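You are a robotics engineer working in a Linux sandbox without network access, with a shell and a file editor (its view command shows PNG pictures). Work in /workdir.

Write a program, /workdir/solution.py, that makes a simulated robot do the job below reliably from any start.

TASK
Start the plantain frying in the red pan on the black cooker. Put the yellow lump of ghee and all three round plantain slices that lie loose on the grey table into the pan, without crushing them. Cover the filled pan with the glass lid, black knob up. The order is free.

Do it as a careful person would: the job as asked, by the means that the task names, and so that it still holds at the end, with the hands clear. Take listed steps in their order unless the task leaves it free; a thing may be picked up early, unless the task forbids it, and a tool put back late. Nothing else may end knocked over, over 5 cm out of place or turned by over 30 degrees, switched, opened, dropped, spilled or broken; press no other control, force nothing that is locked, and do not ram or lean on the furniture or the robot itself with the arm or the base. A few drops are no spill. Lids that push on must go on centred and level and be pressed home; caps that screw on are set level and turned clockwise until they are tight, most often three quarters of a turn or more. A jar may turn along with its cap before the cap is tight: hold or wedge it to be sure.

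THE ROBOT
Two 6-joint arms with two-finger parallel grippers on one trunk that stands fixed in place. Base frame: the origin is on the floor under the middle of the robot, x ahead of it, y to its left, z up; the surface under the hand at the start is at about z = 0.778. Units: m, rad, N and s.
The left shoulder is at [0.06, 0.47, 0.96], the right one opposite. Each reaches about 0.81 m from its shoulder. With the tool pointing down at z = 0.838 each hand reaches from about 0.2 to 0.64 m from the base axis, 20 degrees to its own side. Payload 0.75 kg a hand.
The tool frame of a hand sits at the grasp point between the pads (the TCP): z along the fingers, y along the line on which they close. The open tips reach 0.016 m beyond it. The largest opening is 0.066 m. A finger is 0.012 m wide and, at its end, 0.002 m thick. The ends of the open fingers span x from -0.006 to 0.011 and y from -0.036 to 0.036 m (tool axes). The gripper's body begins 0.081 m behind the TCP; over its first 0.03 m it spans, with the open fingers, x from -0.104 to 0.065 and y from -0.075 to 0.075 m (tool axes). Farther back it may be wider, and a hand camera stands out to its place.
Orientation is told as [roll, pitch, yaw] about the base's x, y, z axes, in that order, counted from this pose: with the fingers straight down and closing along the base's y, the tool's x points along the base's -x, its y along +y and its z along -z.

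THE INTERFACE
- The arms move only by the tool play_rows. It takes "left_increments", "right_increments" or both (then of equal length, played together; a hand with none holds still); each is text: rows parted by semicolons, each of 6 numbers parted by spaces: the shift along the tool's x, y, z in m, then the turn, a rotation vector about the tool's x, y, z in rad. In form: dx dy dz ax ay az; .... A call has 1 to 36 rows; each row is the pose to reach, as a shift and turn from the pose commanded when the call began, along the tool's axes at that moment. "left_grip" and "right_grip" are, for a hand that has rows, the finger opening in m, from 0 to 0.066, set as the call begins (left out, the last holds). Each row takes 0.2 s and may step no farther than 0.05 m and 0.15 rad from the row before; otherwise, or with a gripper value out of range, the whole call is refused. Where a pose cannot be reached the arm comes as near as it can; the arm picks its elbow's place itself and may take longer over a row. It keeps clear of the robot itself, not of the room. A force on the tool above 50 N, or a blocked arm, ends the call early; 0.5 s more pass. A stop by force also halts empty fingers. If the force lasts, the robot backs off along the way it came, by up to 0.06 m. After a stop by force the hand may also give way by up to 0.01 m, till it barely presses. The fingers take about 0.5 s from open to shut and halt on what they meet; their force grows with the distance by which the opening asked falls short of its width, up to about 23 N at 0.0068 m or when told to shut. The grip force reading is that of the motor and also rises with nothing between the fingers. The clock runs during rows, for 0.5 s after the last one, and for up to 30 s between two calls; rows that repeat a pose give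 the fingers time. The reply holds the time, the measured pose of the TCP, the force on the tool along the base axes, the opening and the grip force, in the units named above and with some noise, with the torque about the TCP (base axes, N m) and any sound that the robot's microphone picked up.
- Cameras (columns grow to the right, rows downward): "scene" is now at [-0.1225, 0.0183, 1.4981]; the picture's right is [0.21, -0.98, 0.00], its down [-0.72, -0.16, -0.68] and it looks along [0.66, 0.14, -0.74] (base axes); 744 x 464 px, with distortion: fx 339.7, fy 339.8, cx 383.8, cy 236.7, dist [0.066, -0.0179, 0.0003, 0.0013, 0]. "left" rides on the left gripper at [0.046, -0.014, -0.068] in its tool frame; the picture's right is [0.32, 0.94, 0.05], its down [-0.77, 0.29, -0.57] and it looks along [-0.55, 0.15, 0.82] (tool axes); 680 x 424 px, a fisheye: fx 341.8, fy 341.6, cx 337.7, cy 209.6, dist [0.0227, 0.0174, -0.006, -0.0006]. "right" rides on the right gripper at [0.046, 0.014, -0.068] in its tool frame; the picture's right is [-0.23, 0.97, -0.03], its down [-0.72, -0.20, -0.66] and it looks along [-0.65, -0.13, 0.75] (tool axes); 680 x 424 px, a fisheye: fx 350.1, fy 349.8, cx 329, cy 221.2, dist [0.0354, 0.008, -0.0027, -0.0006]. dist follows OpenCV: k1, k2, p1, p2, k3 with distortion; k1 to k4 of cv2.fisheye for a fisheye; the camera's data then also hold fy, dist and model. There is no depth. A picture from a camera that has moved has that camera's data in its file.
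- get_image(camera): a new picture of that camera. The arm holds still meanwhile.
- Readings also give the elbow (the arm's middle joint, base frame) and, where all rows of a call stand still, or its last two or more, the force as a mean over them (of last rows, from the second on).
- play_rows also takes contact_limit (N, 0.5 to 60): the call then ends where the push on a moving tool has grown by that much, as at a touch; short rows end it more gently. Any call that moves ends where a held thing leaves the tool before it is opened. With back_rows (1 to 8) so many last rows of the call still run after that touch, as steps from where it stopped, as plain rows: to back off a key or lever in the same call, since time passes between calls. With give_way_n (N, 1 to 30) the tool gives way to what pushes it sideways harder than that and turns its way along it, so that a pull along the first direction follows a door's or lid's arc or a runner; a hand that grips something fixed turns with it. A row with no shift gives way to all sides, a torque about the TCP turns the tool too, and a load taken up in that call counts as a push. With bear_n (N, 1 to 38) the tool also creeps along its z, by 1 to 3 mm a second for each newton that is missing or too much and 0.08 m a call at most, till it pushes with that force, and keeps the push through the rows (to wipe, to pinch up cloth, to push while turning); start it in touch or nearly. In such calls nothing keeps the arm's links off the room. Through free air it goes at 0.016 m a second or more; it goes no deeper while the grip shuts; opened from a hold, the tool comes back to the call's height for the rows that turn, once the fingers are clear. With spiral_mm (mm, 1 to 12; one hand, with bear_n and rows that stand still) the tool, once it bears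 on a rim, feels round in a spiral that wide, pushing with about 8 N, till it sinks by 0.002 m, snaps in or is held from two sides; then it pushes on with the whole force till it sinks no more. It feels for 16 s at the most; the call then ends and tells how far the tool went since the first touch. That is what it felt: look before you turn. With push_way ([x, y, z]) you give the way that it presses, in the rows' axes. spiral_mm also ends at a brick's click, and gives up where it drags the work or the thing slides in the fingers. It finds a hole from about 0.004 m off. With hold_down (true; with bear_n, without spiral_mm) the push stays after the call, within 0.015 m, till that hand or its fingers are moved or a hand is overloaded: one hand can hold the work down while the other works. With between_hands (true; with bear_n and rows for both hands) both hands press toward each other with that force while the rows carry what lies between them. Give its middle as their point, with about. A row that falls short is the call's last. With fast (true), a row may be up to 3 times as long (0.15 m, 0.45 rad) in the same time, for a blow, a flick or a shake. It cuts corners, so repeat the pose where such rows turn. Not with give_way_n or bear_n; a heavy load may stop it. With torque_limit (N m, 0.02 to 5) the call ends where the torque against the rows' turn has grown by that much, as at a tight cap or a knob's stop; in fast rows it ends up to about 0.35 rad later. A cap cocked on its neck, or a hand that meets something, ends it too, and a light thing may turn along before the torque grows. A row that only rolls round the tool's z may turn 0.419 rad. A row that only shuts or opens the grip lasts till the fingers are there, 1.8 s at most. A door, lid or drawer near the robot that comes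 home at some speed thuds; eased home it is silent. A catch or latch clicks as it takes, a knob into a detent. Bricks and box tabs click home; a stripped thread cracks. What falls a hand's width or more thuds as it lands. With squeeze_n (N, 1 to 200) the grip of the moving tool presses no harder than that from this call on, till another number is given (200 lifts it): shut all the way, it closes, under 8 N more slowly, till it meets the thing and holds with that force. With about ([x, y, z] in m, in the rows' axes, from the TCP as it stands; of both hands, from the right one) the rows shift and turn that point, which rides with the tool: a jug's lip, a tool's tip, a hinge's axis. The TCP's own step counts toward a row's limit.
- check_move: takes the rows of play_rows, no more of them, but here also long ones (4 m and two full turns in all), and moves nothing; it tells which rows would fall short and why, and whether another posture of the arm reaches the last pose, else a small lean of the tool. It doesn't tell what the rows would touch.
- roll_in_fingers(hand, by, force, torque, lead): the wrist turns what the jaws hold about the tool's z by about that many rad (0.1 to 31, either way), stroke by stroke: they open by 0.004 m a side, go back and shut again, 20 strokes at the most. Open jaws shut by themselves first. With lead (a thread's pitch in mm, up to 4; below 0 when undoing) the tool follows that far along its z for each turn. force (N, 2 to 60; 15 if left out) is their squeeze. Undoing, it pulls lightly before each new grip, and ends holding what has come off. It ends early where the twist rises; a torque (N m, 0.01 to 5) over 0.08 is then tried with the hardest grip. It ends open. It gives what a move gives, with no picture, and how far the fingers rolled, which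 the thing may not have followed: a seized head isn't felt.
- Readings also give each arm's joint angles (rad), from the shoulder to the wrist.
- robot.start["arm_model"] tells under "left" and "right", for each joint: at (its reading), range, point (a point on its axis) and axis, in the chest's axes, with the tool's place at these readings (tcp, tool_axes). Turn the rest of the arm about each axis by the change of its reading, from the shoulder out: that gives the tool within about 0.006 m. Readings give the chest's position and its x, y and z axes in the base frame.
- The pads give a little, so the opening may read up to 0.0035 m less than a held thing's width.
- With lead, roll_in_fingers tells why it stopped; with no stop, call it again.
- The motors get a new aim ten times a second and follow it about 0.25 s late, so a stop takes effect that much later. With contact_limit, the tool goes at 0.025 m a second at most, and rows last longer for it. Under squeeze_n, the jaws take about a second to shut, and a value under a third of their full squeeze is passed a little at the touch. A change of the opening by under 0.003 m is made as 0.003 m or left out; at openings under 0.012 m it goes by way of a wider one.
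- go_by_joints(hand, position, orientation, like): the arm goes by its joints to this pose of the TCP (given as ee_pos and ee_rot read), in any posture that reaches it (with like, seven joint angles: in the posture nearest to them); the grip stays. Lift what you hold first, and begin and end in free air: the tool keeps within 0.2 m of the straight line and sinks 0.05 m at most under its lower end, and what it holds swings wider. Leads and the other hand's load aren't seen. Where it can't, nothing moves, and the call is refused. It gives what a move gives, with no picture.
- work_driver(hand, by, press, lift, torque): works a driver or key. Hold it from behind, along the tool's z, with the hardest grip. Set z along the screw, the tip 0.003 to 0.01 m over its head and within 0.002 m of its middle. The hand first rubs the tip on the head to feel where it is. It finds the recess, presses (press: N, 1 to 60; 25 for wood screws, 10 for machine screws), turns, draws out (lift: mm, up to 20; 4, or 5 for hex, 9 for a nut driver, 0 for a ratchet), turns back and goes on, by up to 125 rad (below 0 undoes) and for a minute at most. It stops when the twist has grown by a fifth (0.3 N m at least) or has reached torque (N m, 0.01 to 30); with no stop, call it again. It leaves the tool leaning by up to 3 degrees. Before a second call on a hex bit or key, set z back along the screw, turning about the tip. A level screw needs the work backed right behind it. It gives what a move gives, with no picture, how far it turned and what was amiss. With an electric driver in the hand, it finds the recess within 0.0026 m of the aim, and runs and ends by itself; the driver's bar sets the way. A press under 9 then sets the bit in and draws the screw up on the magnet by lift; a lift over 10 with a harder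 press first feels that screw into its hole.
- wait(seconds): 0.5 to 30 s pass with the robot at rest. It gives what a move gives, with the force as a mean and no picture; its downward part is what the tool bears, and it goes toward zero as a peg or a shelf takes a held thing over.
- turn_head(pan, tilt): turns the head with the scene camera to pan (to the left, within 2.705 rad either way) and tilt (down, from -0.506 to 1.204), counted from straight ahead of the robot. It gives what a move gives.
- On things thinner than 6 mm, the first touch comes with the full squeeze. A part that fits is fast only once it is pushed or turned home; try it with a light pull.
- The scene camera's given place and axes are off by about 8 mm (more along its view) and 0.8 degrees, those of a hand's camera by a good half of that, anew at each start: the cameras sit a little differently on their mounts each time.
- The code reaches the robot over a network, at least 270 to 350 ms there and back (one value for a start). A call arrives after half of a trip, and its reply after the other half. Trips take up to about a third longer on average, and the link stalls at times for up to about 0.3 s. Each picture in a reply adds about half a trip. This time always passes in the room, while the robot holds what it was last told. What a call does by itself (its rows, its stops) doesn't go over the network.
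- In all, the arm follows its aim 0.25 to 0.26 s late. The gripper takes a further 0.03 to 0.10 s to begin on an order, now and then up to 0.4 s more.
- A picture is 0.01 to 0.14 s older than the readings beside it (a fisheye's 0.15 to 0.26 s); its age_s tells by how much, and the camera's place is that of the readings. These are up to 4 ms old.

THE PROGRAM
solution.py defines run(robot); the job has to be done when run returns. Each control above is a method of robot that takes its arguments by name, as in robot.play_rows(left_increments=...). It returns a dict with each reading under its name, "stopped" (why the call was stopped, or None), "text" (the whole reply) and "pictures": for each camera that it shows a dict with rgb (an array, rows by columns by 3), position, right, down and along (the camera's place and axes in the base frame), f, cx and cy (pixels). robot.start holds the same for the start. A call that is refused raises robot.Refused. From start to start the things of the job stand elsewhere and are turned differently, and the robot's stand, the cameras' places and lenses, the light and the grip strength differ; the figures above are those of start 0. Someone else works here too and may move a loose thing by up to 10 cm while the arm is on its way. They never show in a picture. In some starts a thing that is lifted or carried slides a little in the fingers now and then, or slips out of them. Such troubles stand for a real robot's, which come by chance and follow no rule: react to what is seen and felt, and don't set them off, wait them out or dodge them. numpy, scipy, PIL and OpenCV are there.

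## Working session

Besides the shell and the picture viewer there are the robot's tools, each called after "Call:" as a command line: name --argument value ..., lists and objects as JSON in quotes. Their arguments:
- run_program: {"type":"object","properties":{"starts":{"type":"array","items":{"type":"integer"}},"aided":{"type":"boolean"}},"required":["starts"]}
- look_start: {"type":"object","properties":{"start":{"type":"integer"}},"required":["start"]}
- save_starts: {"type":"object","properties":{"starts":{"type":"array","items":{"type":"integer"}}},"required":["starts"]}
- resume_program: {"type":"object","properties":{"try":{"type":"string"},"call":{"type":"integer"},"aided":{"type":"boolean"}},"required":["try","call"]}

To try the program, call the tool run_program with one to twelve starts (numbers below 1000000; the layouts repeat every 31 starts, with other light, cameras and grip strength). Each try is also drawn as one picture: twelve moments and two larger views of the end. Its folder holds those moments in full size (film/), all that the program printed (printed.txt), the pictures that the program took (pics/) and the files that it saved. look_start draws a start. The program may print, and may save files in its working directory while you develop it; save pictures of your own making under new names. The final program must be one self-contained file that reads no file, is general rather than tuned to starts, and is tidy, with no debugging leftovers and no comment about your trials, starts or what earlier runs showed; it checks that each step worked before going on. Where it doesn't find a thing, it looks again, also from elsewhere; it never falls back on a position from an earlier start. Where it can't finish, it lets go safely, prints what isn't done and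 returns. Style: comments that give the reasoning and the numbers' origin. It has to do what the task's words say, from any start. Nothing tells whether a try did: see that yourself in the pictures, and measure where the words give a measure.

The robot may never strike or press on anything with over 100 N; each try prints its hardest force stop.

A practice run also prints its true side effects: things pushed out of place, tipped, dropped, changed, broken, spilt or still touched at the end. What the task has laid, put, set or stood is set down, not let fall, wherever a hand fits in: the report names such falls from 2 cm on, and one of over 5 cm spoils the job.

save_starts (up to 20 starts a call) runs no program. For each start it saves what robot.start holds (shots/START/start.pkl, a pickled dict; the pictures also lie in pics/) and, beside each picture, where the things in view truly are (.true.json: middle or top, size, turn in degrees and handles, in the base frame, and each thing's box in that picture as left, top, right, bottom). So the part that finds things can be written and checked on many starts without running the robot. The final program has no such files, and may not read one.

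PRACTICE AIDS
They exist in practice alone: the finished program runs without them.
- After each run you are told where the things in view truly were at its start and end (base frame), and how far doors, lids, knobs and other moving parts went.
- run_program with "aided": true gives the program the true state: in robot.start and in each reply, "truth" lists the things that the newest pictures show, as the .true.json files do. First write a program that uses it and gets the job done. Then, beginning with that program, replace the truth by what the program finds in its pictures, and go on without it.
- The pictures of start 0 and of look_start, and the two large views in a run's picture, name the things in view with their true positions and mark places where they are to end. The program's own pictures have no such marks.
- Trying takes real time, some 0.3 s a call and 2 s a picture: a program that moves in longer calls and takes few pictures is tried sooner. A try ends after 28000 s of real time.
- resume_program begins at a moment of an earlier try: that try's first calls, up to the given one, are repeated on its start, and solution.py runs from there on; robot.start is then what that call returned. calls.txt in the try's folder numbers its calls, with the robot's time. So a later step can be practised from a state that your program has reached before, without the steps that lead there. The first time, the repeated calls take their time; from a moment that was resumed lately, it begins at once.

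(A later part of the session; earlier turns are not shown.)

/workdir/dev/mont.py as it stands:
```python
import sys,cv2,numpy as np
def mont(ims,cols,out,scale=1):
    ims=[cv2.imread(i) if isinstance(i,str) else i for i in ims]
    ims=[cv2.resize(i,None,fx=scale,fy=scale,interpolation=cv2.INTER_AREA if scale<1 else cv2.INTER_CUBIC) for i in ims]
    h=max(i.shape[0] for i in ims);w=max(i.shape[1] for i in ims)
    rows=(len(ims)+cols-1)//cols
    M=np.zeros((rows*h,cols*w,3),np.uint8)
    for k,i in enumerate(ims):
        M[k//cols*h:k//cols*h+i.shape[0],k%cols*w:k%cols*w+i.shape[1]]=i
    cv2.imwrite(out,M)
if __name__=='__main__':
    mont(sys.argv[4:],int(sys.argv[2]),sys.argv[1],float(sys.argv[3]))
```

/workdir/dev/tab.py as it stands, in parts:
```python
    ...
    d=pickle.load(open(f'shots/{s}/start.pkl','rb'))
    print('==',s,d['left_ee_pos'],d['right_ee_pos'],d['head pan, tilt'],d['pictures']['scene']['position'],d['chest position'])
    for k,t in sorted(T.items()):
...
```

Call:
save_starts --starts '[20,21,22,23,24,25,26,27,28,29,30,31,45,50,81,112]'

```text
shots/20: start.pkl, pics/000_scene.true.json, pics/000_right.true.json, pics/000_left.true.json
shots/21: start.pkl, pics/000_scene.true.json, pics/000_right.true.json, pics/000_left.true.json
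shots/22: start.pkl, pics/000_scene.true.json, pics/000_right.true.json, pics/000_left.true.json
shots/23: start.pkl, pics/000_scene.true.json, pics/000_right.true.json, pics/000_left.true.json
shots/24: start.pkl, pics/000_scene.true.json, pics/000_right.true.json, pics/000_left.true.json
shots/25: start.pkl, pics/000_scene.true.json, pics/000_right.true.json, pics/000_left.true.json
shots/26: start.pkl, pics/000_scene.true.json, pics/000_right.true.json, pics/000_left.true.json
shots/27: start.pkl, pics/000_scene.true.json, pics/000_right.true.json, pics/000_left.true.json
shots/28: start.pkl, pics/000_scene.true.json, pics/000_right.true.json, pics/000_left.true.json
shots/29: start.pkl, pics/000_scene.true.json, pics/000_right.true.json, pics/000_left.true.json
shots/30: start.pkl, pics/000_scene.true.json, pics/000_right.true.json, pics/000_left.true.json
shots/31: start.pkl, pics/000_scene.true.json, pics/000_right.true.json, pics/000_left.true.json
shots/45: start.pkl, pics/000_scene.true.json, pics/000_right.true.json, pics/000_left.true.json
shots/50: start.pkl, pics/000_scene.true.json, pics/000_right.true.json, pics/000_left.true.json
shots/81: start.pkl, pics/000_scene.true.json, pics/000_right.true.json, pics/000_left.true.json
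shots/112: start.pkl, pics/000_scene.true.json, pics/000_right.true.json, pics/000_left.true.json
```

```bash
cd /workdir; cat > dev/tab2.py <<'E'
import json,pickle,glob,os,numpy as np
for s in sorted(map(int,os.listdir('shots'))):
    T={}
    for c in ['scene','right','left']:
        for t in json.load(open(f'shots/{s}/pics/000_{c}.true.json'))['things']:
            T[(t['name'],tuple(t['centre']))]=t
    d=pickle.load(open(f'shots/{s}/start.pkl','rb'))
    sh={h:np.array(d['arm_model'][h]['point'][1])+d['chest position'] for h in ['left','right']}
    print(s,sh['left'].round(2),sh['right'].round(2),end=' ')
    for k,t in sorted(T.items()):
        if 'key' in k[0] or 'induc' in k[0]: continue
        c=np.array(t['centre'])
        if k[0][:2] in('gh','pl'): print(k[0][:2],'%.3f'%np.linalg.norm((c-sh['right'])[:2]),end=' ')
        else: print(k[0][:2],c[:2],'%.3f'%np.linalg.norm((c-sh['left'])[:2]),t['size'][1],end=' ')
    print()
E
python3 dev/tab2.py; python3 dev/mont.py dev/m1.png 3 0.85 shots/19/pics/000_{scene,left,right}.png
```

```text
0 [0.06 0.47 0.96] [ 0.06 -0.47  0.96] gh 0.619 gl [0.409 0.426] 0.352 0.248 pl 0.545 pl 0.587 pl 0.654 re [0.397 0.009] 0.571 0.242 
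1 [0.06 0.47 0.96] [ 0.06 -0.47  0.96] gh 0.637 gl [0.497 0.324] 0.461 0.248 pl 0.568 pl 0.609 pl 0.675 re [ 0.383 -0.04 ] 0.604 0.242 
2 [0.06 0.47 0.96] [ 0.06 -0.47  0.96] gh 0.658 gl [0.342 0.489] 0.283 0.248 pl 0.578 pl 0.623 pl 0.692 re [0.383 0.035] 0.542 0.242 
3 [0.06 0.47 0.96] [ 0.06 -0.47  0.96] gh 0.710 gl [0.51  0.547] 0.456 0.248 pl 0.610 pl 0.664 pl 0.734 re [0.456 0.024] 0.596 0.242 
4 [0.06 0.47 0.96] [ 0.06 -0.47  0.96] gh 0.656 gl [0.427 0.484] 0.367 0.248 pl 0.587 pl 0.627 pl 0.694 re [0.404 0.034] 0.555 0.242 
5 [0.06 0.47 0.96] [ 0.06 -0.47  0.96] gh 0.635 gl [0.485 0.448] 0.426 0.248 pl 0.567 pl 0.606 pl 0.673 re [ 0.403 -0.011] 0.591 0.242 
6 [0.06 0.47 0.96] [ 0.06 -0.47  0.96] gh 0.683 gl [0.571 0.426] 0.513 0.248 pl 0.608 pl 0.651 pl 0.719 re [ 0.468 -0.017] 0.635 0.242 
7 [0.06 0.47 0.96] [ 0.06 -0.47  0.96] gh 0.619 gl [0.418 0.404] 0.364 0.248 pl 0.537 pl 0.584 pl 0.652 re [ 0.419 -0.061] 0.641 0.242 
8 [0.06 0.47 0.96] [ 0.06 -0.47  0.96] gh 0.694 gl [0.479 0.532] 0.424 0.248 pl 0.601 pl 0.652 pl 0.723 re [0.427 0.002] 0.595 0.242 
9 [0.06 0.47 0.96] [ 0.06 -0.47  0.96] gh 0.660 gl [0.422 0.528] 0.367 0.248 pl 0.583 pl 0.627 pl 0.696 re [0.426 0.046] 0.560 0.242 
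10 [0.06 0.47 0.96] [ 0.06 -0.47  0.96] gh 0.635 gl [0.372 0.455] 0.312 0.248 pl 0.555 pl 0.600 pl 0.669 re [0.359 0.03 ] 0.532 0.242 
11 [0.06 0.47 0.96] [ 0.06 -0.47  0.96] gh 0.657 gl [0.567 0.404] 0.511 0.248 pl 0.575 pl 0.621 pl 0.690 re [ 0.422 -0.013] 0.604 0.242 
12 [0.06 0.47 0.96] [ 0.06 -0.47  0.96] gh 0.659 gl [0.473 0.448] 0.414 0.248 pl 0.592 pl 0.631 pl 0.698 re [ 0.407 -0.015] 0.596 0.242 
13 [0.06 0.47 0.96] [ 0.06 -0.47  0.96] gh 0.662 gl [0.448 0.433] 0.390 0.248 pl 0.606 pl 0.641 pl 0.706 re [ 0.431 -0.004] 0.602 0.242 
14 [0.06 0.47 0.96] [ 0.06 -0.47  0.96] gh 0.723 gl [0.488 0.45 ] 0.428 0.248 pl 0.662 pl 0.699 pl 0.765 re [ 0.49  -0.024] 0.655 0.242 
15 [0.06 0.47 0.96] [ 0.06 -0.47  0.96] gh 0.595 gl [0.462 0.326] 0.427 0.248 pl 0.526 pl 0.566 pl 0.633 re [ 0.381 -0.052] 0.613 0.242 
16 [0.06 0.47 0.96] [ 0.06 -0.47  0.96] gh 0.717 gl [0.435 0.533] 0.380 0.248 pl 0.639 pl 0.684 pl 0.753 re [0.427 0.022] 0.579 0.242 
17 [0.06 0.47 0.96] [ 0.06 -0.47  0.96] gh 0.667 gl [0.37  0.456] 0.310 0.248 pl 0.594 pl 0.635 pl 0.703 re [0.408 0.064] 0.535 0.242 
18 [0.06 0.47 0.96] [ 0.06 -0.47  0.96] gh 0.676 gl [0.518 0.372] 0.468 0.248 pl 0.604 pl 0.646 pl 0.713 re [ 0.507 -0.007] 0.654 0.242 
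19 [0.06 0.47 0.96] [ 0.06 -0.47  0.96] gh 0.825 gl [0.484 0.447] 0.425 0.248 pl 0.762 pl 0.800 pl 0.866 re [0.57  0.015] 0.684 0.242 
20 [0.06 0.47 0.96] [ 0.06 -0.47  0.96] gh 0.605 gl [0.46 0.24] 0.461 0.248 pl 0.545 pl 0.581 pl 0.647 re [ 0.419 -0.092] 0.667 0.242 
21 [0.06 0.47 0.96] [ 0.06 -0.47  0.96] gh 0.702 gl [0.527 0.448] 0.468 0.248 pl 0.613 pl 0.663 pl 0.733 re [0.507 0.004] 0.646 0.242 
22 [0.06 0.47 0.96] [ 0.06 -0.47  0.96] gh 0.643 gl [0.568 0.392] 0.514 0.248 pl 0.581 pl 0.618 pl 0.684 re [ 0.484 -0.02 ] 0.648 0.242 
23 [0.06 0.47 0.96] [ 0.06 -0.47  0.96] gh 0.673 gl [0.382 0.361] 0.340 0.248 pl 0.616 pl 0.651 pl 0.716 re [ 0.418 -0.021] 0.608 0.242 
24 [0.06 0.47 0.96] [ 0.06 -0.47  0.96] gh 0.614 gl [0.431 0.336] 0.394 0.248 pl 0.543 pl 0.584 pl 0.651 re [ 0.419 -0.109] 0.681 0.242 
25 [0.06 0.47 0.96] [ 0.06 -0.47  0.96] gh 0.630 gl [0.52  0.452] 0.460 0.248 pl 0.551 pl 0.596 pl 0.664 re [ 0.465 -0.023] 0.638 0.242 
26 [0.06 0.47 0.96] [ 0.06 -0.47  0.96] gh 0.659 gl [0.401 0.372] 0.355 0.248 pl 0.590 pl 0.631 pl 0.698 re [0.396 0.004] 0.575 0.242 
27 [0.06 0.47 0.96] [ 0.06 -0.47  0.96] gh 0.627 gl [0.392 0.36 ] 0.350 0.248 pl 0.564 pl 0.601 pl 0.667 re [ 0.444 -0.096] 0.684 0.242 
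28 [0.06 0.47 0.96] [ 0.06 -0.47  0.96] gh 0.686 gl [0.368 0.433] 0.311 0.248 pl 0.626 pl 0.662 pl 0.727 re [0.468 0.015] 0.611 0.242 
29 [0.06 0.47 0.96] [ 0.06 -0.47  0.96] gh 0.614 gl [0.363 0.332] 0.333 0.248 pl 0.540 pl 0.583 pl 0.650 re [ 0.385 -0.057] 0.619 0.242 
30 [0.06 0.47 0.96] [ 0.06 -0.47  0.96] gh 0.653 gl [0.447 0.401] 0.393 0.248 pl 0.596 pl 0.630 pl 0.696 re [ 0.409 -0.021] 0.602 0.242 
31 [0.06 0.47 0.96] [ 0.06 -0.47  0.96] gh 0.619 gl [0.409 0.426] 0.352 0.248 pl 0.545 pl 0.587 pl 0.655 re [0.397 0.009] 0.571 0.242 
45 [0.06 0.47 0.96] [ 0.06 -0.47  0.96] gh 0.723 gl [0.488 0.45 ] 0.428 0.248 pl 0.662 pl 0.699 pl 0.765 re [ 0.49  -0.024] 0.655 0.242 
50 [0.06 0.47 0.96] [ 0.06 -0.47  0.96] gh 0.825 gl [0.484 0.447] 0.425 0.248 pl 0.762 pl 0.800 pl 0.866 re [0.57  0.015] 0.683 0.242 
81 [0.06 0.47 0.96] [ 0.06 -0.47  0.96] gh 0.825 gl [0.484 0.447] 0.425 0.248 pl 0.762 pl 0.801 pl 0.866 re [0.57  0.015] 0.684 0.242 
112 [0.06 0.47 0.96] [ 0.06 -0.47  0.96] gh 0.825 gl [0.484 0.447] 0.425 0.248 pl 0.762 pl 0.800 pl 0.866 re [0.57  0.015] 0.683 0.242 
```

View /workdir/dev/m1.png

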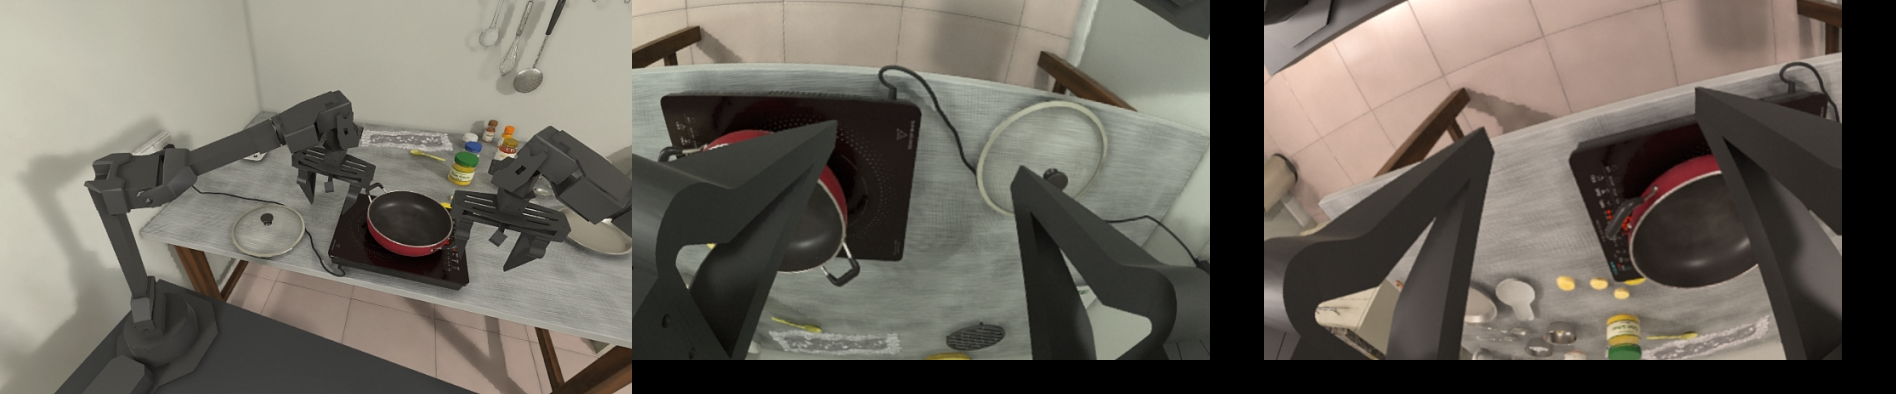

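```bash
cd /workdir; cat > dev/tab3.py <<'E'
import json,pickle,glob,os,numpy as np
from scipy.spatial.transform import Rotation as Ro
np.set_printoptions(precision=3,suppress=True,linewidth=200)
for s in sorted(map(int,os.listdir('shots')))[::2]:
    d=pickle.load(open(f'shots/{s}/start.pkl','rb'))
    print(s,end=' ')
    for h in ['left','right']:
        R=Ro.from_euler('xyz',d[h+'_ee_rot']).as_matrix()@np.diag([-1,1,-1]);p=d['pictures'][h]
        print(R.T@(p['position']-d[h+'_ee_pos']),R.T@p['along'],p['f'],d[h+'_gripper_width'],end=' | ')
    print(d['pictures']['scene']['f'])
E
python3 dev/tab3.py
cat > dev/base0.py <<'E'
import numpy as np, pickle, cv2
from scipy.spatial.transform import Rotation as Ro
np.set_printoptions(precision=4,suppress=True,linewidth=200)
DOWN=np.diag([-1.,1,-1])
def rot(v): return Ro.from_rotvec(v).as_matrix()
def rv(R): return Ro.from_matrix(R).as_rotvec()
def pose(r,h): return np.array(r[h+'_ee_pos']),Ro.from_euler('xyz',r[h+'_ee_rot']).as_matrix()@DOWN
def ori(az,tilt,roll=0): return rot([0,0,az])@rot([0,-tilt,0])@DOWN@rot([0,0,roll])
LOG=[]
class Arm:
    def __init__(s,robot,h):
        s.robot=robot;s.h=h;s.p,s.R=pose(robot.start,h);s.r=robot.start
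        s.sh=np.array([0.06,0.47 if h=='left' else -0.47,0.96])
    def rows(s,p,R,step=0.04,astep=0.13,hold=0):
        d=s.R.T@(np.array(p)-s.p);a=rv(s.R.T@R)
        n=max(1,int(np.ceil(max(np.linalg.norm(d)/step,np.linalg.norm(a)/astep))))
        rows=[np.r_[d,a]*min(1,(i+1)/n) for i in range(n+hold)]
        return ';'.join(' '.join('%.5f'%x for x in r) for r in rows)
    def move(s,p,R,grip=None,step=0.04,hold=0,quiet=False,**kw):
        kw[s.h+'_increments']=s.rows(p,R,step,hold=hold)
        if grip is not None: kw[s.h+'_grip']=grip
        r=s.robot.play_rows(**kw);s.p=np.array(p,float);s.R=R;s.r=r
        s.rep();return r
    def rep(s):
        r=s.r;p,R=pose(r,s.h)
        print('%.1f'%r['clock'],s.h,'cmd',s.p,'err',p-s.p,'rerr',rv(R@s.R.T),'F',r[s.h+'_force'],'w',r[s.h+'_gripper_width'],r[s.h+'_grasp_force'],'q',r[s.h+'_joint angles'],r['stopped'],list(r['pictures']))
    def go(s,p,R):
        s.r=s.robot.go_by_joints(hand=s.h,position=list(map(float,p)),orientation=list(map(float,Ro.from_matrix(R@DOWN).as_euler('xyz'))))
        s.p=np.array(p,float);s.R=R;s.rep()
    def az(s,p): return np.arctan2(p[1]-s.sh[1],p[0]-s.sh[0])
def snap(robot,c,tag=''):
    r=robot.get_image(camera=c);r=dict(r);r['tag']=tag;LOG.append(r);return r
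def dump(): pickle.dump(LOG,open('log.pkl','wb'))
E
cat dev/base0.py > solution.py; cat >> solution.py <<'E'
def run(robot):
  try:
    L=Arm(robot,'left');Rr=Arm(robot,'right')
    r=L.move([0.35,0.40,1.15],ori(-0.2,0.3));print(r['text'])
    r=robot.turn_head(pan=-0.3,tilt=0.45);print(r['text'],list(r['pictures']))
    # the hand seen from all sides
    for roll in [0,0.8,1.57,2.4,-0.8,-1.57,-2.4]:
        Rr.go([0.27,0.02,1.33],ori(1.17,1.5,roll))
        r=snap(robot,'scene','shape')
    print(r['text'])
    Rr.go([0.27,0.02,1.33],ori(1.17,1.5,0.4))
    Rr.move(Rr.p,Rr.R,grip=0.0)
    snap(robot,'scene','shape');snap(robot,'right','shut')
    Rr.move(Rr.p,Rr.R,grip=0.066)
    Rr.go([0.40,-0.40,1.15],ori(0.2,0.3))
    robot.turn_head(pan=0.0,tilt=0.85)
    snap(robot,'scene','over');snap(robot,'right','v');snap(robot,'left','v')
    for p,t in [([0.5,-0.28,1.05],0.),([0.55,-0.28,0.95],0.),([0.62,-0.28,0.95],0.3),([0.66,-0.28,0.9],0.6),([0.62,-0.30,0.86],0.3)]:
        Rr.move(p,ori(Rr.az(p),t));snap(robot,'right','v')
    for rr in [0.58,0.59,0.595,0.6,0.605,0.61]:
        p=Rr.sh+[rr*np.cos(.2),rr*np.sin(.2),-0.16]
        print(rr,robot.check_move(right_increments=Rr.rows(p,ori(.2,0),1,1))['text'])
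  finally: dump()
E
```

```text
0 [ 0.047 -0.013 -0.068] [-0.547  0.147  0.824] 341.8 0.066 | [ 0.046  0.014 -0.069] [-0.65  -0.13   0.749] 350.1 0.066 | 339.7
2 [ 0.057 -0.008 -0.067] [-0.583  0.124  0.803] 355.0 0.066 | [ 0.046  0.012 -0.067] [-0.613 -0.161  0.774] 347.9 0.066 | 316.7
4 [ 0.049 -0.005 -0.065] [-0.527  0.104  0.844] 352.3 0.0659 | [ 0.051  0.019 -0.07 ] [-0.545 -0.198  0.815] 341.2 0.0659 | 298.2
6 [ 0.048 -0.015 -0.068] [-0.584  0.221  0.781] 363.9 0.066 | [ 0.05   0.015 -0.066] [-0.592 -0.099  0.8  ] 339.2 0.066 | 348.8
8 [ 0.057 -0.007 -0.069] [-0.633  0.178  0.753] 338.7 0.0661 | [ 0.046  0.011 -0.066] [-0.588 -0.21   0.781] 358.2 0.0661 | 343.7
10 [ 0.048 -0.012 -0.064] [-0.576  0.189  0.795] 352.9 0.0659 | [ 0.052  0.014 -0.068] [-0.534 -0.168  0.828] 338.0 0.0659 | 360.6
12 [ 0.056 -0.017 -0.07 ] [-0.622  0.094  0.777] 371.7 0.066 | [ 0.051  0.013 -0.07 ] [-0.617 -0.138  0.775] 347.2 0.066 | 342.5
14 [ 0.05  -0.011 -0.065] [-0.617  0.222  0.755] 350.6 0.066 | [ 0.05   0.007 -0.066] [-0.586 -0.129  0.8  ] 336.6 0.066 | 328.0
16 [ 0.051 -0.011 -0.065] [-0.578  0.15   0.802] 344.1 0.0659 | [ 0.049  0.015 -0.07 ] [-0.649 -0.104  0.754] 340.7 0.0659 | 349.1
18 [ 0.054 -0.016 -0.066] [-0.557  0.162  0.815] 342.8 0.066 | [ 0.056  0.016 -0.071] [-0.549 -0.198  0.812] 335.5 0.066 | 300.1
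20 [ 0.047 -0.011 -0.068] [-0.638  0.178  0.749] 357.6 0.066 | [ 0.056  0.011 -0.071] [-0.623 -0.138  0.77 ] 371.1 0.066 | 359.1
22 [ 0.052 -0.015 -0.069] [-0.594  0.125  0.795] 368.9 0.066 | [ 0.055  0.01  -0.067] [-0.54  -0.13   0.831] 340.6 0.066 | 375.9
24 [ 0.053 -0.018 -0.066] [-0.581  0.099  0.808] 365.5 0.066 | [ 0.052  0.013 -0.07 ] [-0.584 -0.094  0.806] 360.7 0.066 | 346.2
26 [ 0.054 -0.011 -0.066] [-0.63   0.111  0.769] 358.3 0.066 | [ 0.05   0.009 -0.071] [-0.647 -0.101  0.756] 355.9 0.066 | 327.6
28 [ 0.047 -0.006 -0.065] [-0.514  0.129  0.848] 360.0 0.0661 | [ 0.051  0.014 -0.07 ] [-0.601 -0.116  0.791] 347.5 0.0661 | 303.7
30 [ 0.051 -0.006 -0.069] [-0.639  0.149  0.755] 356.1 0.0659 | [ 0.05   0.008 -0.072] [-0.568 -0.181  0.803] 349.5 0.0659 | 309.6
45 [ 0.054 -0.01  -0.07 ] [-0.529  0.178  0.83 ] 338.0 0.0661 | [ 0.046  0.018 -0.068] [-0.653 -0.115  0.749] 364.7 0.0661 | 341.7
81 [ 0.05  -0.012 -0.07 ] [-0.56   0.205  0.803] 366.8 0.066 | [ 0.053  0.009 -0.066] [-0.624 -0.186  0.759] 355.8 0.066 | 344.1
```

Call:
run_program --starts '[0]' --aided true

```text
start 0: the program ran to its end; ended at 47 s after 42 calls; force stops 0; side effects: none; picture: runs/003_start0/film.png
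truly, at the start (base frame, m): ghee lump middle [0.621, -0.208, 0.786]; red kadai pan middle [0.397, 0.009, 0.883], turned -179.0 degrees; plantain slice middle [0.618, -0.288, 0.783]; plantain slice middle [0.593, -0.358, 0.784]; plantain slice middle [0.676, -0.249, 0.783]; glass pan lid middle [0.409, 0.426, 0.808], turned -154.0 degrees; lock key middle [0.298, -0.19, 0.837], slid to -0.0 (shut 0.0, open 0.001); timer key middle [0.323, -0.192, 0.837], slid to -0.0 (shut 0.0, open 0.001); down key middle [0.346, -0.193, 0.837], slid to -0.0 (shut 0.0, open 0.001); induction cooker middle [0.405, -0.039, 0.808], turned -2.0 degrees; up key middle [0.46, -0.198, 0.837], slid to -0.0 (shut 0.0, open 0.001); menu key middle [0.484, -0.199, 0.837], slid to -0.0 (shut 0.0, open 0.001)
truly, at the end (base frame, m): ghee lump middle [0.621, -0.208, 0.786]; red kadai pan middle [0.397, 0.009, 0.883], turned -179.0 degrees; plantain slice middle [0.618, -0.288, 0.783]; plantain slice middle [0.593, -0.358, 0.784]; plantain slice middle [0.676, -0.249, 0.783]; glass pan lid middle [0.409, 0.426, 0.808], turned -154.0 degrees; up key middle [0.46, -0.198, 0.837], slid to -0.0 (shut 0.0, open 0.001); cashew bowl middle [0.766, -0.415, 0.798], turned -130.0 degrees; spoon rest middle [0.589, -0.49, 0.792], turned 152.0 degrees; cashew middle [0.781, -0.427, 0.786], turned -18.0 degrees; lid middle [0.85, -0.269, 0.867], turned -76.0 degrees; ghee jar middle [0.85, -0.269, 0.824], turned -76.0 degrees; down key middle [0.346, -0.193, 0.837], slid to -0.0 (shut 0.0, open 0.001); timer key middle [0.323, -0.192, 0.837], slid to -0.0 (shut 0.0, open 0.001); lid middle [0.919, -0.392, 0.847], turned -136.0 degrees; sugar jar middle [0.919, -0.392, 0.814], turned -136.0 degrees
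truly, parts that move: lock key slides from 0 (shut) to 1 (open) mm: -0 at the start, -0 to -0 on the way, -0 at the end; timer key slides from 0 (shut) to 1 (open) mm: -0 at the start, -0 to -0 on the way, -0 at the end; down key slides from 0 (shut) to 1 (open) mm: -0 at the start, -0 to -0 on the way, -0 at the end; up key slides from 0 (shut) to 1 (open) mm: -0 at the start, -0 to -0 on the way, -0 at the end; menu key slides from 0 (shut) to 1 (open) mm: -0 at the start, -0 to -0 on the way, -0 at the end; socket switch turns from -8 (shut) to 8 (open) degrees: 8 at the start, 8 to 8 on the way, 8 at the end; power key slides from 0 (shut) to 1 (open) mm: -0 at the start, -0 to -0 on the way, -0 at the end
6 0.0 q [1.164, -0.014, 0.0, 1.346, 0.017, 0.349, -0.82] None []
19.4 right cmd [0.27 0.02 1.33] err [ 0.005   0.0113 -0.0205] rerr [-0.0365  0.019  -0.0006] F [5.2, 12.5, 7.6] w 0.066 0.0 q [1.164, -0.012, 0.0, 1.346, 0.012, 0.351, -1.581] None []
21.6 right cmd [0.27 0.02 1.33] err [ 0.0047  0.0113 -0.0207] rerr [-0.0372  0.0205 -0.0007] F [2.2, 7.9, -0.1] w 0.066 0.0 q [1.164, -0.014, 0.0, 1.346, 0.017, 0.351, -2.414] None []
taken
25.2 right cmd [0.27 0.02 1.33] err [ 0.0051  0.0114 -0.0208] rerr [-0.0387  0.0154 -0.0022] F [4.0, 5.8, -2.6] w 0.066 0.0 q [1.164, -0.014, 0.0, 1.346, 0.014, 0.353, 0.384] None []
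26.6 right cmd [0.27 0.02 1.33] err [ 0.0058  0.011  -0.02  ] rerr [-0.0362  0.0131 -0.0038] F [8.6, 15.4, 12.4] w 0.0 17.9 q [1.164, -0.012, 0.0, 1.346, 0.005, 0.349, 0.391] None []
29.3 right cmd [0.27 0.02 1.33] err [ 0.0045  0.0116 -0.0205] rerr [-0.0371  0.0151  0.0015] F [5.3, 10.0, 4.6] w 0.066 0.0 q [1.164, -0.014, 0.0, 1.346, 0.024, 0.351, 0.375] None []
31.6 right cmd [ 0.4  -0.4   1.15] err [ 0.006   0.0023 -0.0092] rerr [-0.0023  0.021   0.0006] F [13.7, 3.7, 8.1] w 0.066 0.1 q [0.206, -0.176, 0.0, 1.52, 0.0, 1.518, 0.003] None []
36.9 right cmd [ 0.5  -0.28  1.05] err [ 0.0004 -0.0011 -0.0059] rerr [-0.0058  0.0084 -0.0066] F [-22.1, -10.2, -10.5] w 0.066 0.1 q [0.407, 0.449, 0.0, 0.991, -0.002, 1.714, 0.003] None []
38.9 right cmd [ 0.55 -0.28  0.95] err [-0.0037  0.0014 -0.0073] rerr [-0.011   0.0225  0.0071] F [-21.3, -7.9, -3.5] w 0.066 0.0 q [0.375, 0.646, 0.0, 0.995, -0.002, 1.525, -0.002] None []
40.8 right cmd [ 0.62 -0.28  0.95] err [-0.0058 -0.0007 -0.0086] rerr [-0.0112  0.0268  0.0053] F [-23.5, -8.9, -2.9] w 0.066 0.1 q [0.33, 0.672, 0.0, 0.977, -0.002, 1.223, -0.003] None []
42.6 right cmd [ 0.66 -0.28  0.9 ] err [-0.0019  0.0011 -0.0098] rerr [-0.0082  0.0257  0.0023] F [9.4, 3.5, 3.4] w 0.066 0.1 q [0.309, 0.684, 0.0, 1.216, -0.002, 0.67, 0.002] None []
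44.7 right cmd [ 0.62 -0.3   0.86] err [-0.0036  0.0009 -0.0091] rerr [-0.0053  0.0109  0.0017] F [-22.2, -7.5, 0.4] w 0.066 0.0 q [0.298, 0.724, 0.0, 1.196, -0.002, 0.934, 0.002] None []
0.58 every row is in reach
0.59 every row is in reach
0.595 every row is in reach
0.6 every row is in reach
0.605 every row is in reach
0.61 right hand would fall short: row 1 (row 1: joint 2 at its end (1 is at the shoulder); short by 0.008 m and 0.035 rad; no clear posture reaches the last pose from here; it does with the tool turned by [0.052, -0.262, 0.0] rad about the base axes)
```

```bash
cd /workdir; ls runs/003_start0 runs/003_start0/pics; head -50 runs/003_start0/printed.txt | cut -c1-250; python3 - <<'E'
import pickle,cv2,sys
sys.path.insert(0,'dev')
from mont import mont
L=pickle.load(open('runs/003_start0/log.pkl','rb'))
ims=[r['pictures']['scene']['rgb'][60:380,150:600,::-1] for r in L if r['tag']=='shape']
mont(ims,3,'dev/m1.png',1.4)
ims=[list(r['pictures'].values())[0]['rgb'][:,:,::-1] for r in L if r['tag']!='shape']
mont(ims,3,'dev/m2.png',0.85)
E
```

```text
runs/003_start0:
calls.txt
film
film.png
log.pkl
pics
printed.txt
solution.py

runs/003_start0/pics:
000_left.json
000_left.png
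000_right.json
000_right.png
000_scene.json
000_scene.png
005_scene.json
005_scene.png
007_scene.json
007_scene.png
009_scene.json
009_scene.png
011_scene.json
011_scene.png
013_scene.json
013_scene.png
015_scene.json
015_scene.png
017_scene.json
017_scene.png
020_scene.json
020_scene.png
021_right.json
021_right.png
026_scene.json
026_scene.png
027_right.json
027_right.png
028_left.json
028_left.png
030_right.json
030_right.png
033_right.json
033_right.png
035_right.json
035_right.png
037_right.json
037_right.png
040_right.json
040_right.png
2.3 left cmd [0.35 0.4  1.15] err [ 0.0006 -0.0002 -0.0034] rerr [-0.0089  0.014  -0.0005] F [9.2, -2.9, 8.6] w 0.066 0.0 q [0.236, -0.354, 0.0, 1.667, 0.002, 1.541, 0.035] None []
clock: 2.3
left_ee_pos: [0.3506, 0.3998, 1.1466]
left_ee_rot: [-0.012, -0.288, -0.197]
left_force: [9.2, -2.9, 8.6]
left_ft_torque: [0.19, 0.4, 0.04]
left_gripper_width: 0.066
left_grasp_force: 0.0
left_joint angles: [0.236, -0.354, 0.0, 1.667, 0.002, 1.541, 0.035]
left_elbow: [0.0129, 0.4809, 1.262]
right_ee_pos: [0.2743, -0.0947, 1.1152]
right_ee_rot: [-0.012, 0.007, 0.0]
right_force: [1.8, 0.3, 0.9]
right_ft_torque: [-0.21, 0.19, 0.03]
right_gripper_width: 0.066
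right_grasp_force: 0.0
right_joint angles: [1.052, 0.309, 0.0, 0.965, 0.0, 1.881, 1.051]
right_elbow: [0.1331, -0.341, 1.228]
left joints allow a turn about the tool's z of: [2.967, -2.967]
chest position: [0.0001, -0.0002, 0.9599]
chest axes: [[1.0, 0.0, 0.0], [0.0, 1.0, 0.0], [0.0, 0.0, 1.0]]
head pan, tilt: [0.213, 0.826]
clock: 4.1
left_ee_pos: [0.3506, 0.401, 1.1467]
left_ee_rot: [-0.016, -0.288, -0.197]
left_force: [9.6, -2.7, 8.5]
left_ft_torque: [0.12, 0.39, 0.06]
left_gripper_width: 0.066
left_grasp_force: 0.0
left_joint angles: [0.23, -0.354, 0.0, 1.667, 0.005, 1.541, 0.031]
left_elbow: [0.0129, 0.4809, 1.262]
right_ee_pos: [0.2743, -0.0947, 1.1152]
right_ee_rot: [-0.012, 0.007, 0.0]
right_force: [0.1, 1.0, 0.8]
right_ft_torque: [-0.15, 0.21, 0.05]
right_gripper_width: 0.066
right_grasp_force: 0.0
right_joint angles: [1.052, 0.309, 0.0, 0.965, 0.0, 1.881, 1.051]
right_elbow: [0.1331, -0.341, 1.228]
chest position: [0.0001, -0.0002, 0.9599]
chest axes: [[1.0, 0.0, 0.0], [0.0, 1.0, 0.0], [0.0, 0.0, 1.0]]
head pan, tilt: [-0.302, 0.452] []
6.8 right cmd [0.27 0.02 1.33] err [ 0.006   0.0113 -0.0203] rerr [-0.0423  0.0229 -0.0032] F [8.0, 16.5, 11.3] w 0.066 0.0 q [1.162, -0.01, 0.0, 1.337, 0.017, 0.365, -0.014] None []
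9.1 right cmd [0.27 0.02 1.33] err [ 0.0051  0.0115 -0.0199] rerr [-0.0396  0.0111 -0.0006] F [3.4, 9.4, 2.7] w 0.066 0.1 q [1.162, -0.012, 0.0, 1.342, 0.023, 0.353, 0.771] None []
11.2 right cmd [0.27 0.02 1.33] err [ 0.0055  0.0113 -0.0194] rerr [-0.0374  0.0091 -0.0004] F [6.6, 13.7, 10.3] w 0.066 0.1 q [1.162, -0.012, 0.0, 1.344, 0.017, 0.349, 1.546] None []
13.4 right cmd [0.27 0.02 1.33] err [ 0.0057  0.011  -0.0203] rerr [-0.0377  0.0121 -0.0022] F [6.9, 11.8, 7.8] w 0.066 0.1 q [1.162, -0.012, 0.0, 1.346, 0.016, 0.349, 2.381] None []
17.3 right cmd [0.27 0.02 1.33] err [ 0.0046  0.0114 -0.0202] rerr [-0.0364  0.0132  0.0017] F [3.3, 9.0, 2.6] w 0.066 0.0 q [1.164, -0.014, 0.0, 1.346, 0.017, 0.349, -0.82] None []
19.4 right cmd [0.27 0.02 1.33] err [ 0.005   0.0113 -0.0205] rerr [-0.0365  0.019  -0.0006] F [5.2, 12.5, 7.6] w 0.066 0.0 q [1.164, -0.012, 0.0, 1.346, 0.012, 0.351, -1.581] None []
21.6 right cmd [0.27 0.02 1.33] err [ 0.0047  0.0113 -0.0207] rerr [-0.0372  0.0205 -0.0007] F [2.2, 7.9, -0.1] w 0.066 0.0 q [1.164, -0.014, 0.0, 1.346, 0.017, 0.351, -2.414] None []
taken
```

View /workdir/dev/m1.png

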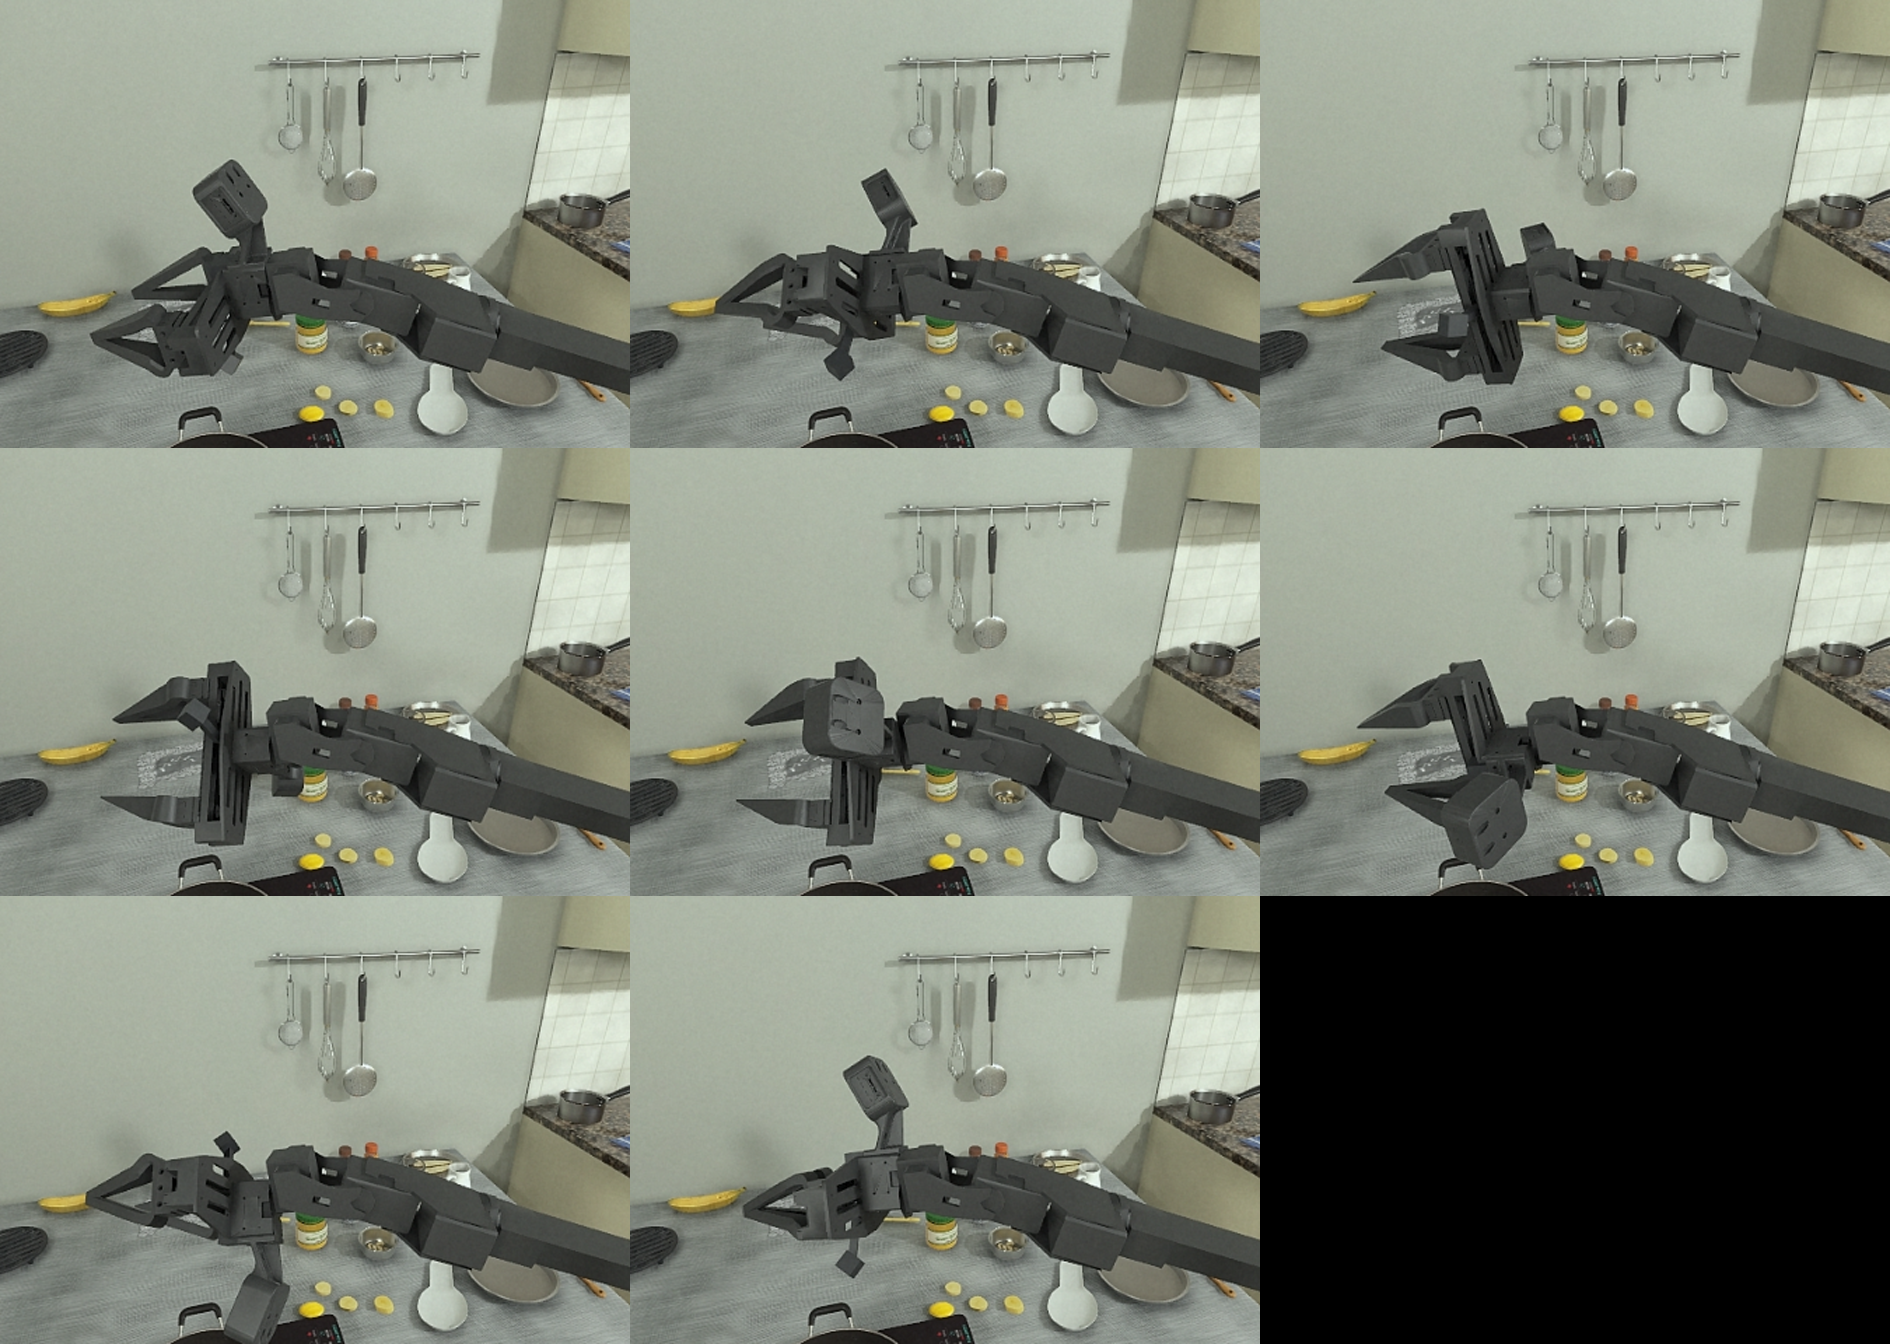

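View /workdir/dev/m2.png

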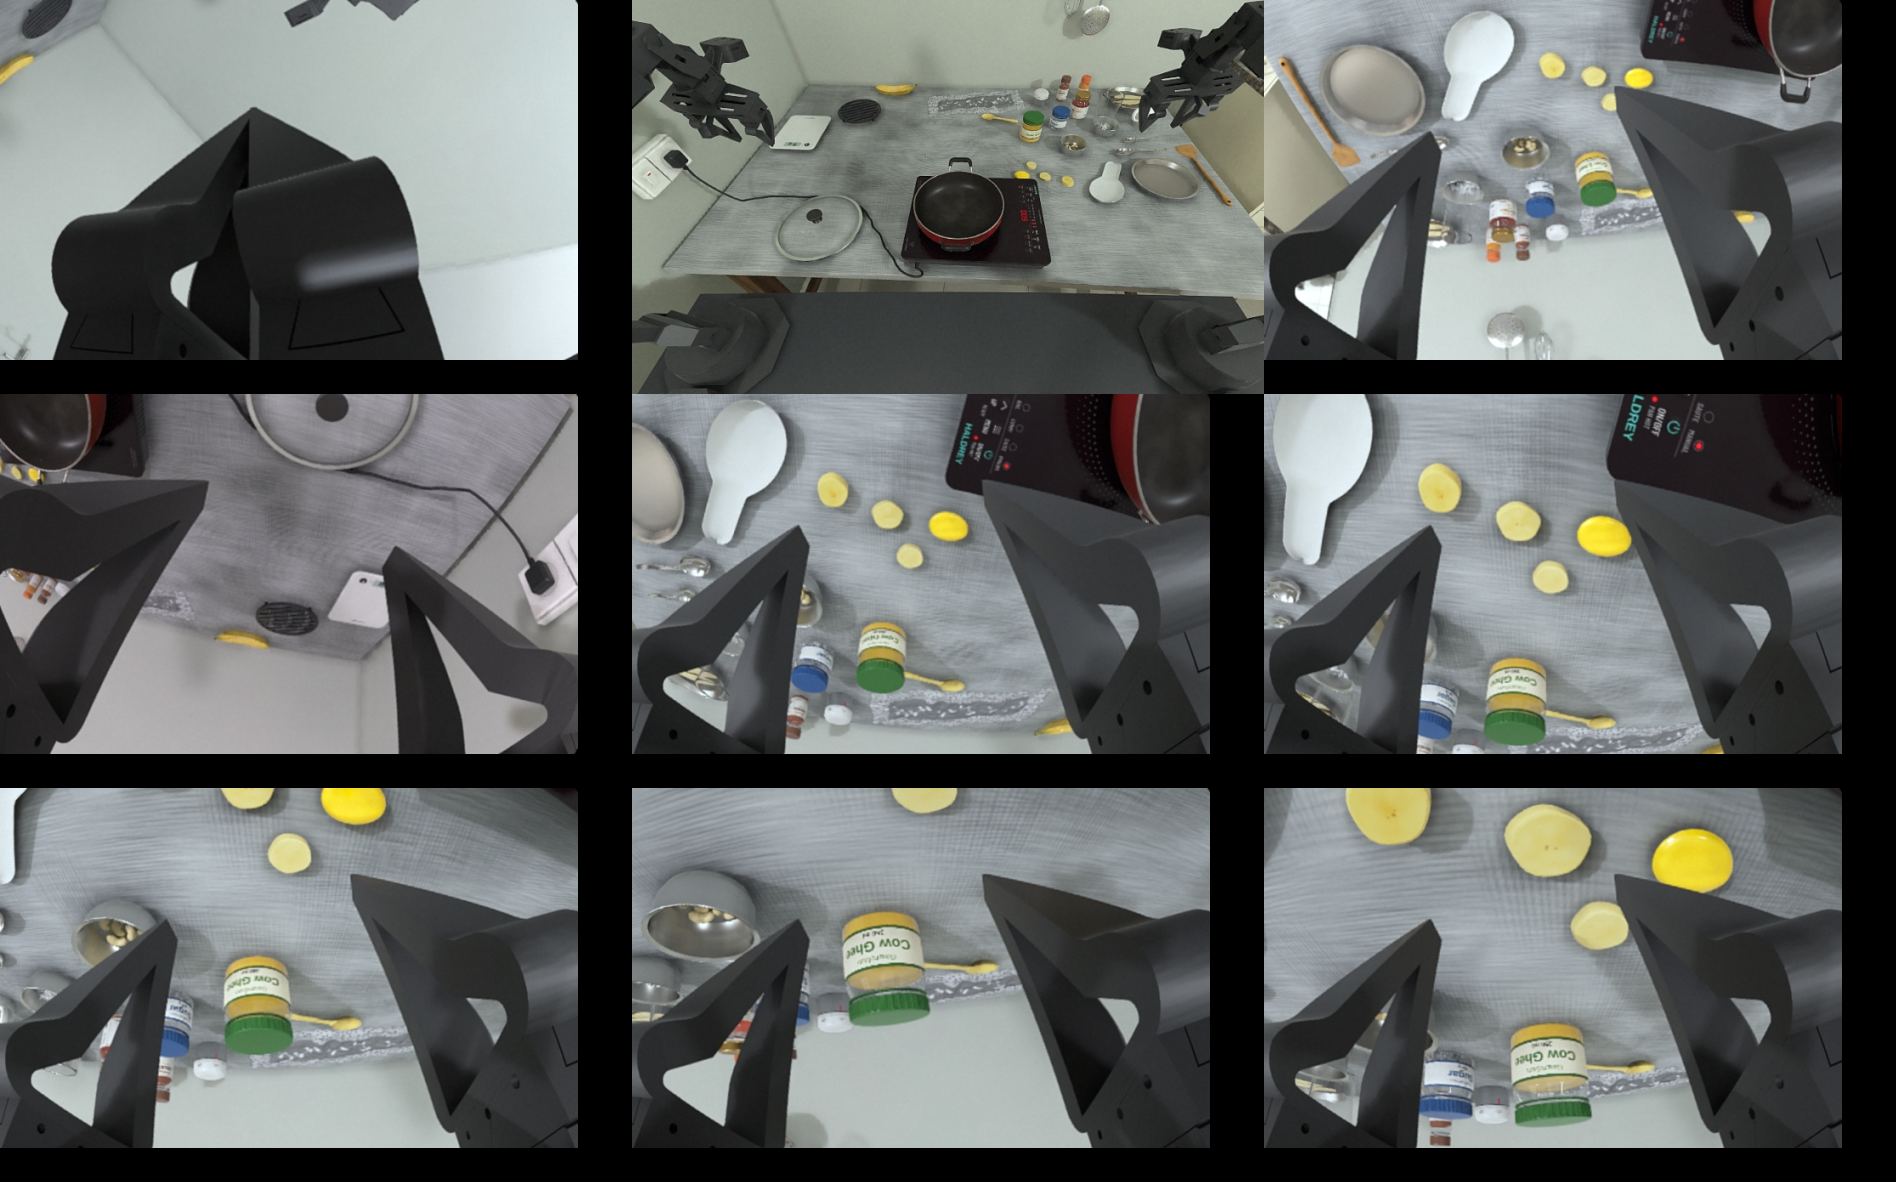

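```bash
cd /workdir; cat > dev/geo.py <<'E'
import numpy as np,cv2,pickle,sys
from scipy.spatial.transform import Rotation as Ro
from scipy.optimize import least_squares
sys.path.insert(0,'/workdir/dev')
from base0 import rot,rv,pose,ori,DOWN
from mont import mont
def camR(p):
    M=np.c_[p['right'],p['down'],p['along']];U,_,V=np.linalg.svd(M);return U@V
def projc(p,X):
    X=np.atleast_2d(X);d=p['dist']
    if p['model']=='fisheye':
        r=np.hypot(X[:,0],X[:,1]);t=np.arctan2(r,X[:,2]);td=t*(1+d[0]*t**2+d[1]*t**4+d[2]*t**6+d[3]*t**8)
        x=X[:,0]/r*td;y=X[:,1]/r*td
    else:
        a=X[:,0]/X[:,2];b=X[:,1]/X[:,2];r2=a*a+b*b;k=1+d[0]*r2+d[1]*r2**2+d[4]*r2**3
        x=a*k+2*d[2]*a*b+d[3]*(r2+2*a*a);y=b*k+d[2]*(r2+2*b*b)+2*d[3]*a*b
    return np.c_[x*p['f']+p['cx'],y*p['fy']+p['cy']]
def proj(p,X): return projc(p,(np.atleast_2d(X)-p['position'])@camR(p))
def blobs(rgb):
    f=rgb.astype(float);y=(np.minimum(f[...,0],f[...,1])-f[...,2])
    m=(y>25).astype(np.uint8);n,l,st,c=cv2.connectedComponentsWithStats(m)
    return np.array([c[i] for i in range(1,n) if st[i,4]>30 and st[i,1]>0])
E
cat > dev/a1.py <<'E'
from geo import *
L=pickle.load(open('runs/003_start0/log.pkl','rb'))
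F=np.array([[0.621,-0.208,0.786],[0.618,-0.288,0.783],[0.593,-0.358,0.784],[0.676,-0.249,0.783]])
names=set()
for r in L:
    for t in r['truth']:
        if t['name'] not in names and 'key' not in t['name']: names.add(t['name']);print(t['name'],t['centre'],t.get('size'))
for r in L:
    c,p=list(r['pictures'].items())[0]
    if r['tag'] in('v','over') and c!='left':
        b=blobs(p['rgb']);u=proj(p,F)
        i=np.linalg.norm(u[:,None]-b[None],axis=2).argmin(1)
        print(c,p['position'],(b[i]-u).round(1).tolist())
# overlay tool-frame boxes on the shape pictures
ims=[]
for r in L:
    if r['tag']!='shape':continue
    p=r['pictures']['scene'];t,R=pose(r,'right');im=cv2.resize(p['rgb'][:,:,::-1],None,fx=3,fy=3,interpolation=cv2.INTER_CUBIC)
    im=(255*(im/255.)**0.6).astype(np.uint8)
    def box(lo,hi,col):
        C=np.array([[x,y,z] for x in(lo[0],hi[0]) for y in (lo[1],hi[1]) for z in(lo[2],hi[2])]);u=proj(p,C@R.T+t)*3+1
        for a in range(8):
            for b in(1,2,4):
                if a&b==0: cv2.line(im,tuple(u[a].astype(int)),tuple(u[a|b].astype(int)),col,1)
    box([-0.006,-.036,.015],[0.011,.036,.016],(0,0,255))
    box([-0.02,-.075,-.1],[0.035,.075,-.07],(0,255,0))
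    box([0.04,0.004,-.085],[0.062,.024,-.063],(255,0,0))
    ims.append(im[500:1100,560:1200])
mont([ims[i] for i in(1,3,4,6)],2,'dev/m1.png')
E
PYTHONPATH=dev python3 dev/a1.py
```

```text
Traceback (most recent call last):
  File "/workdir/dev/a1.py", line 1, in <module>
    from geo import *
  File "/workdir/dev/geo.py", line 1, in <module>
    import numpy as np,cv2,pickle,sys
ModuleNotFoundError: No module named 'cv2'
```

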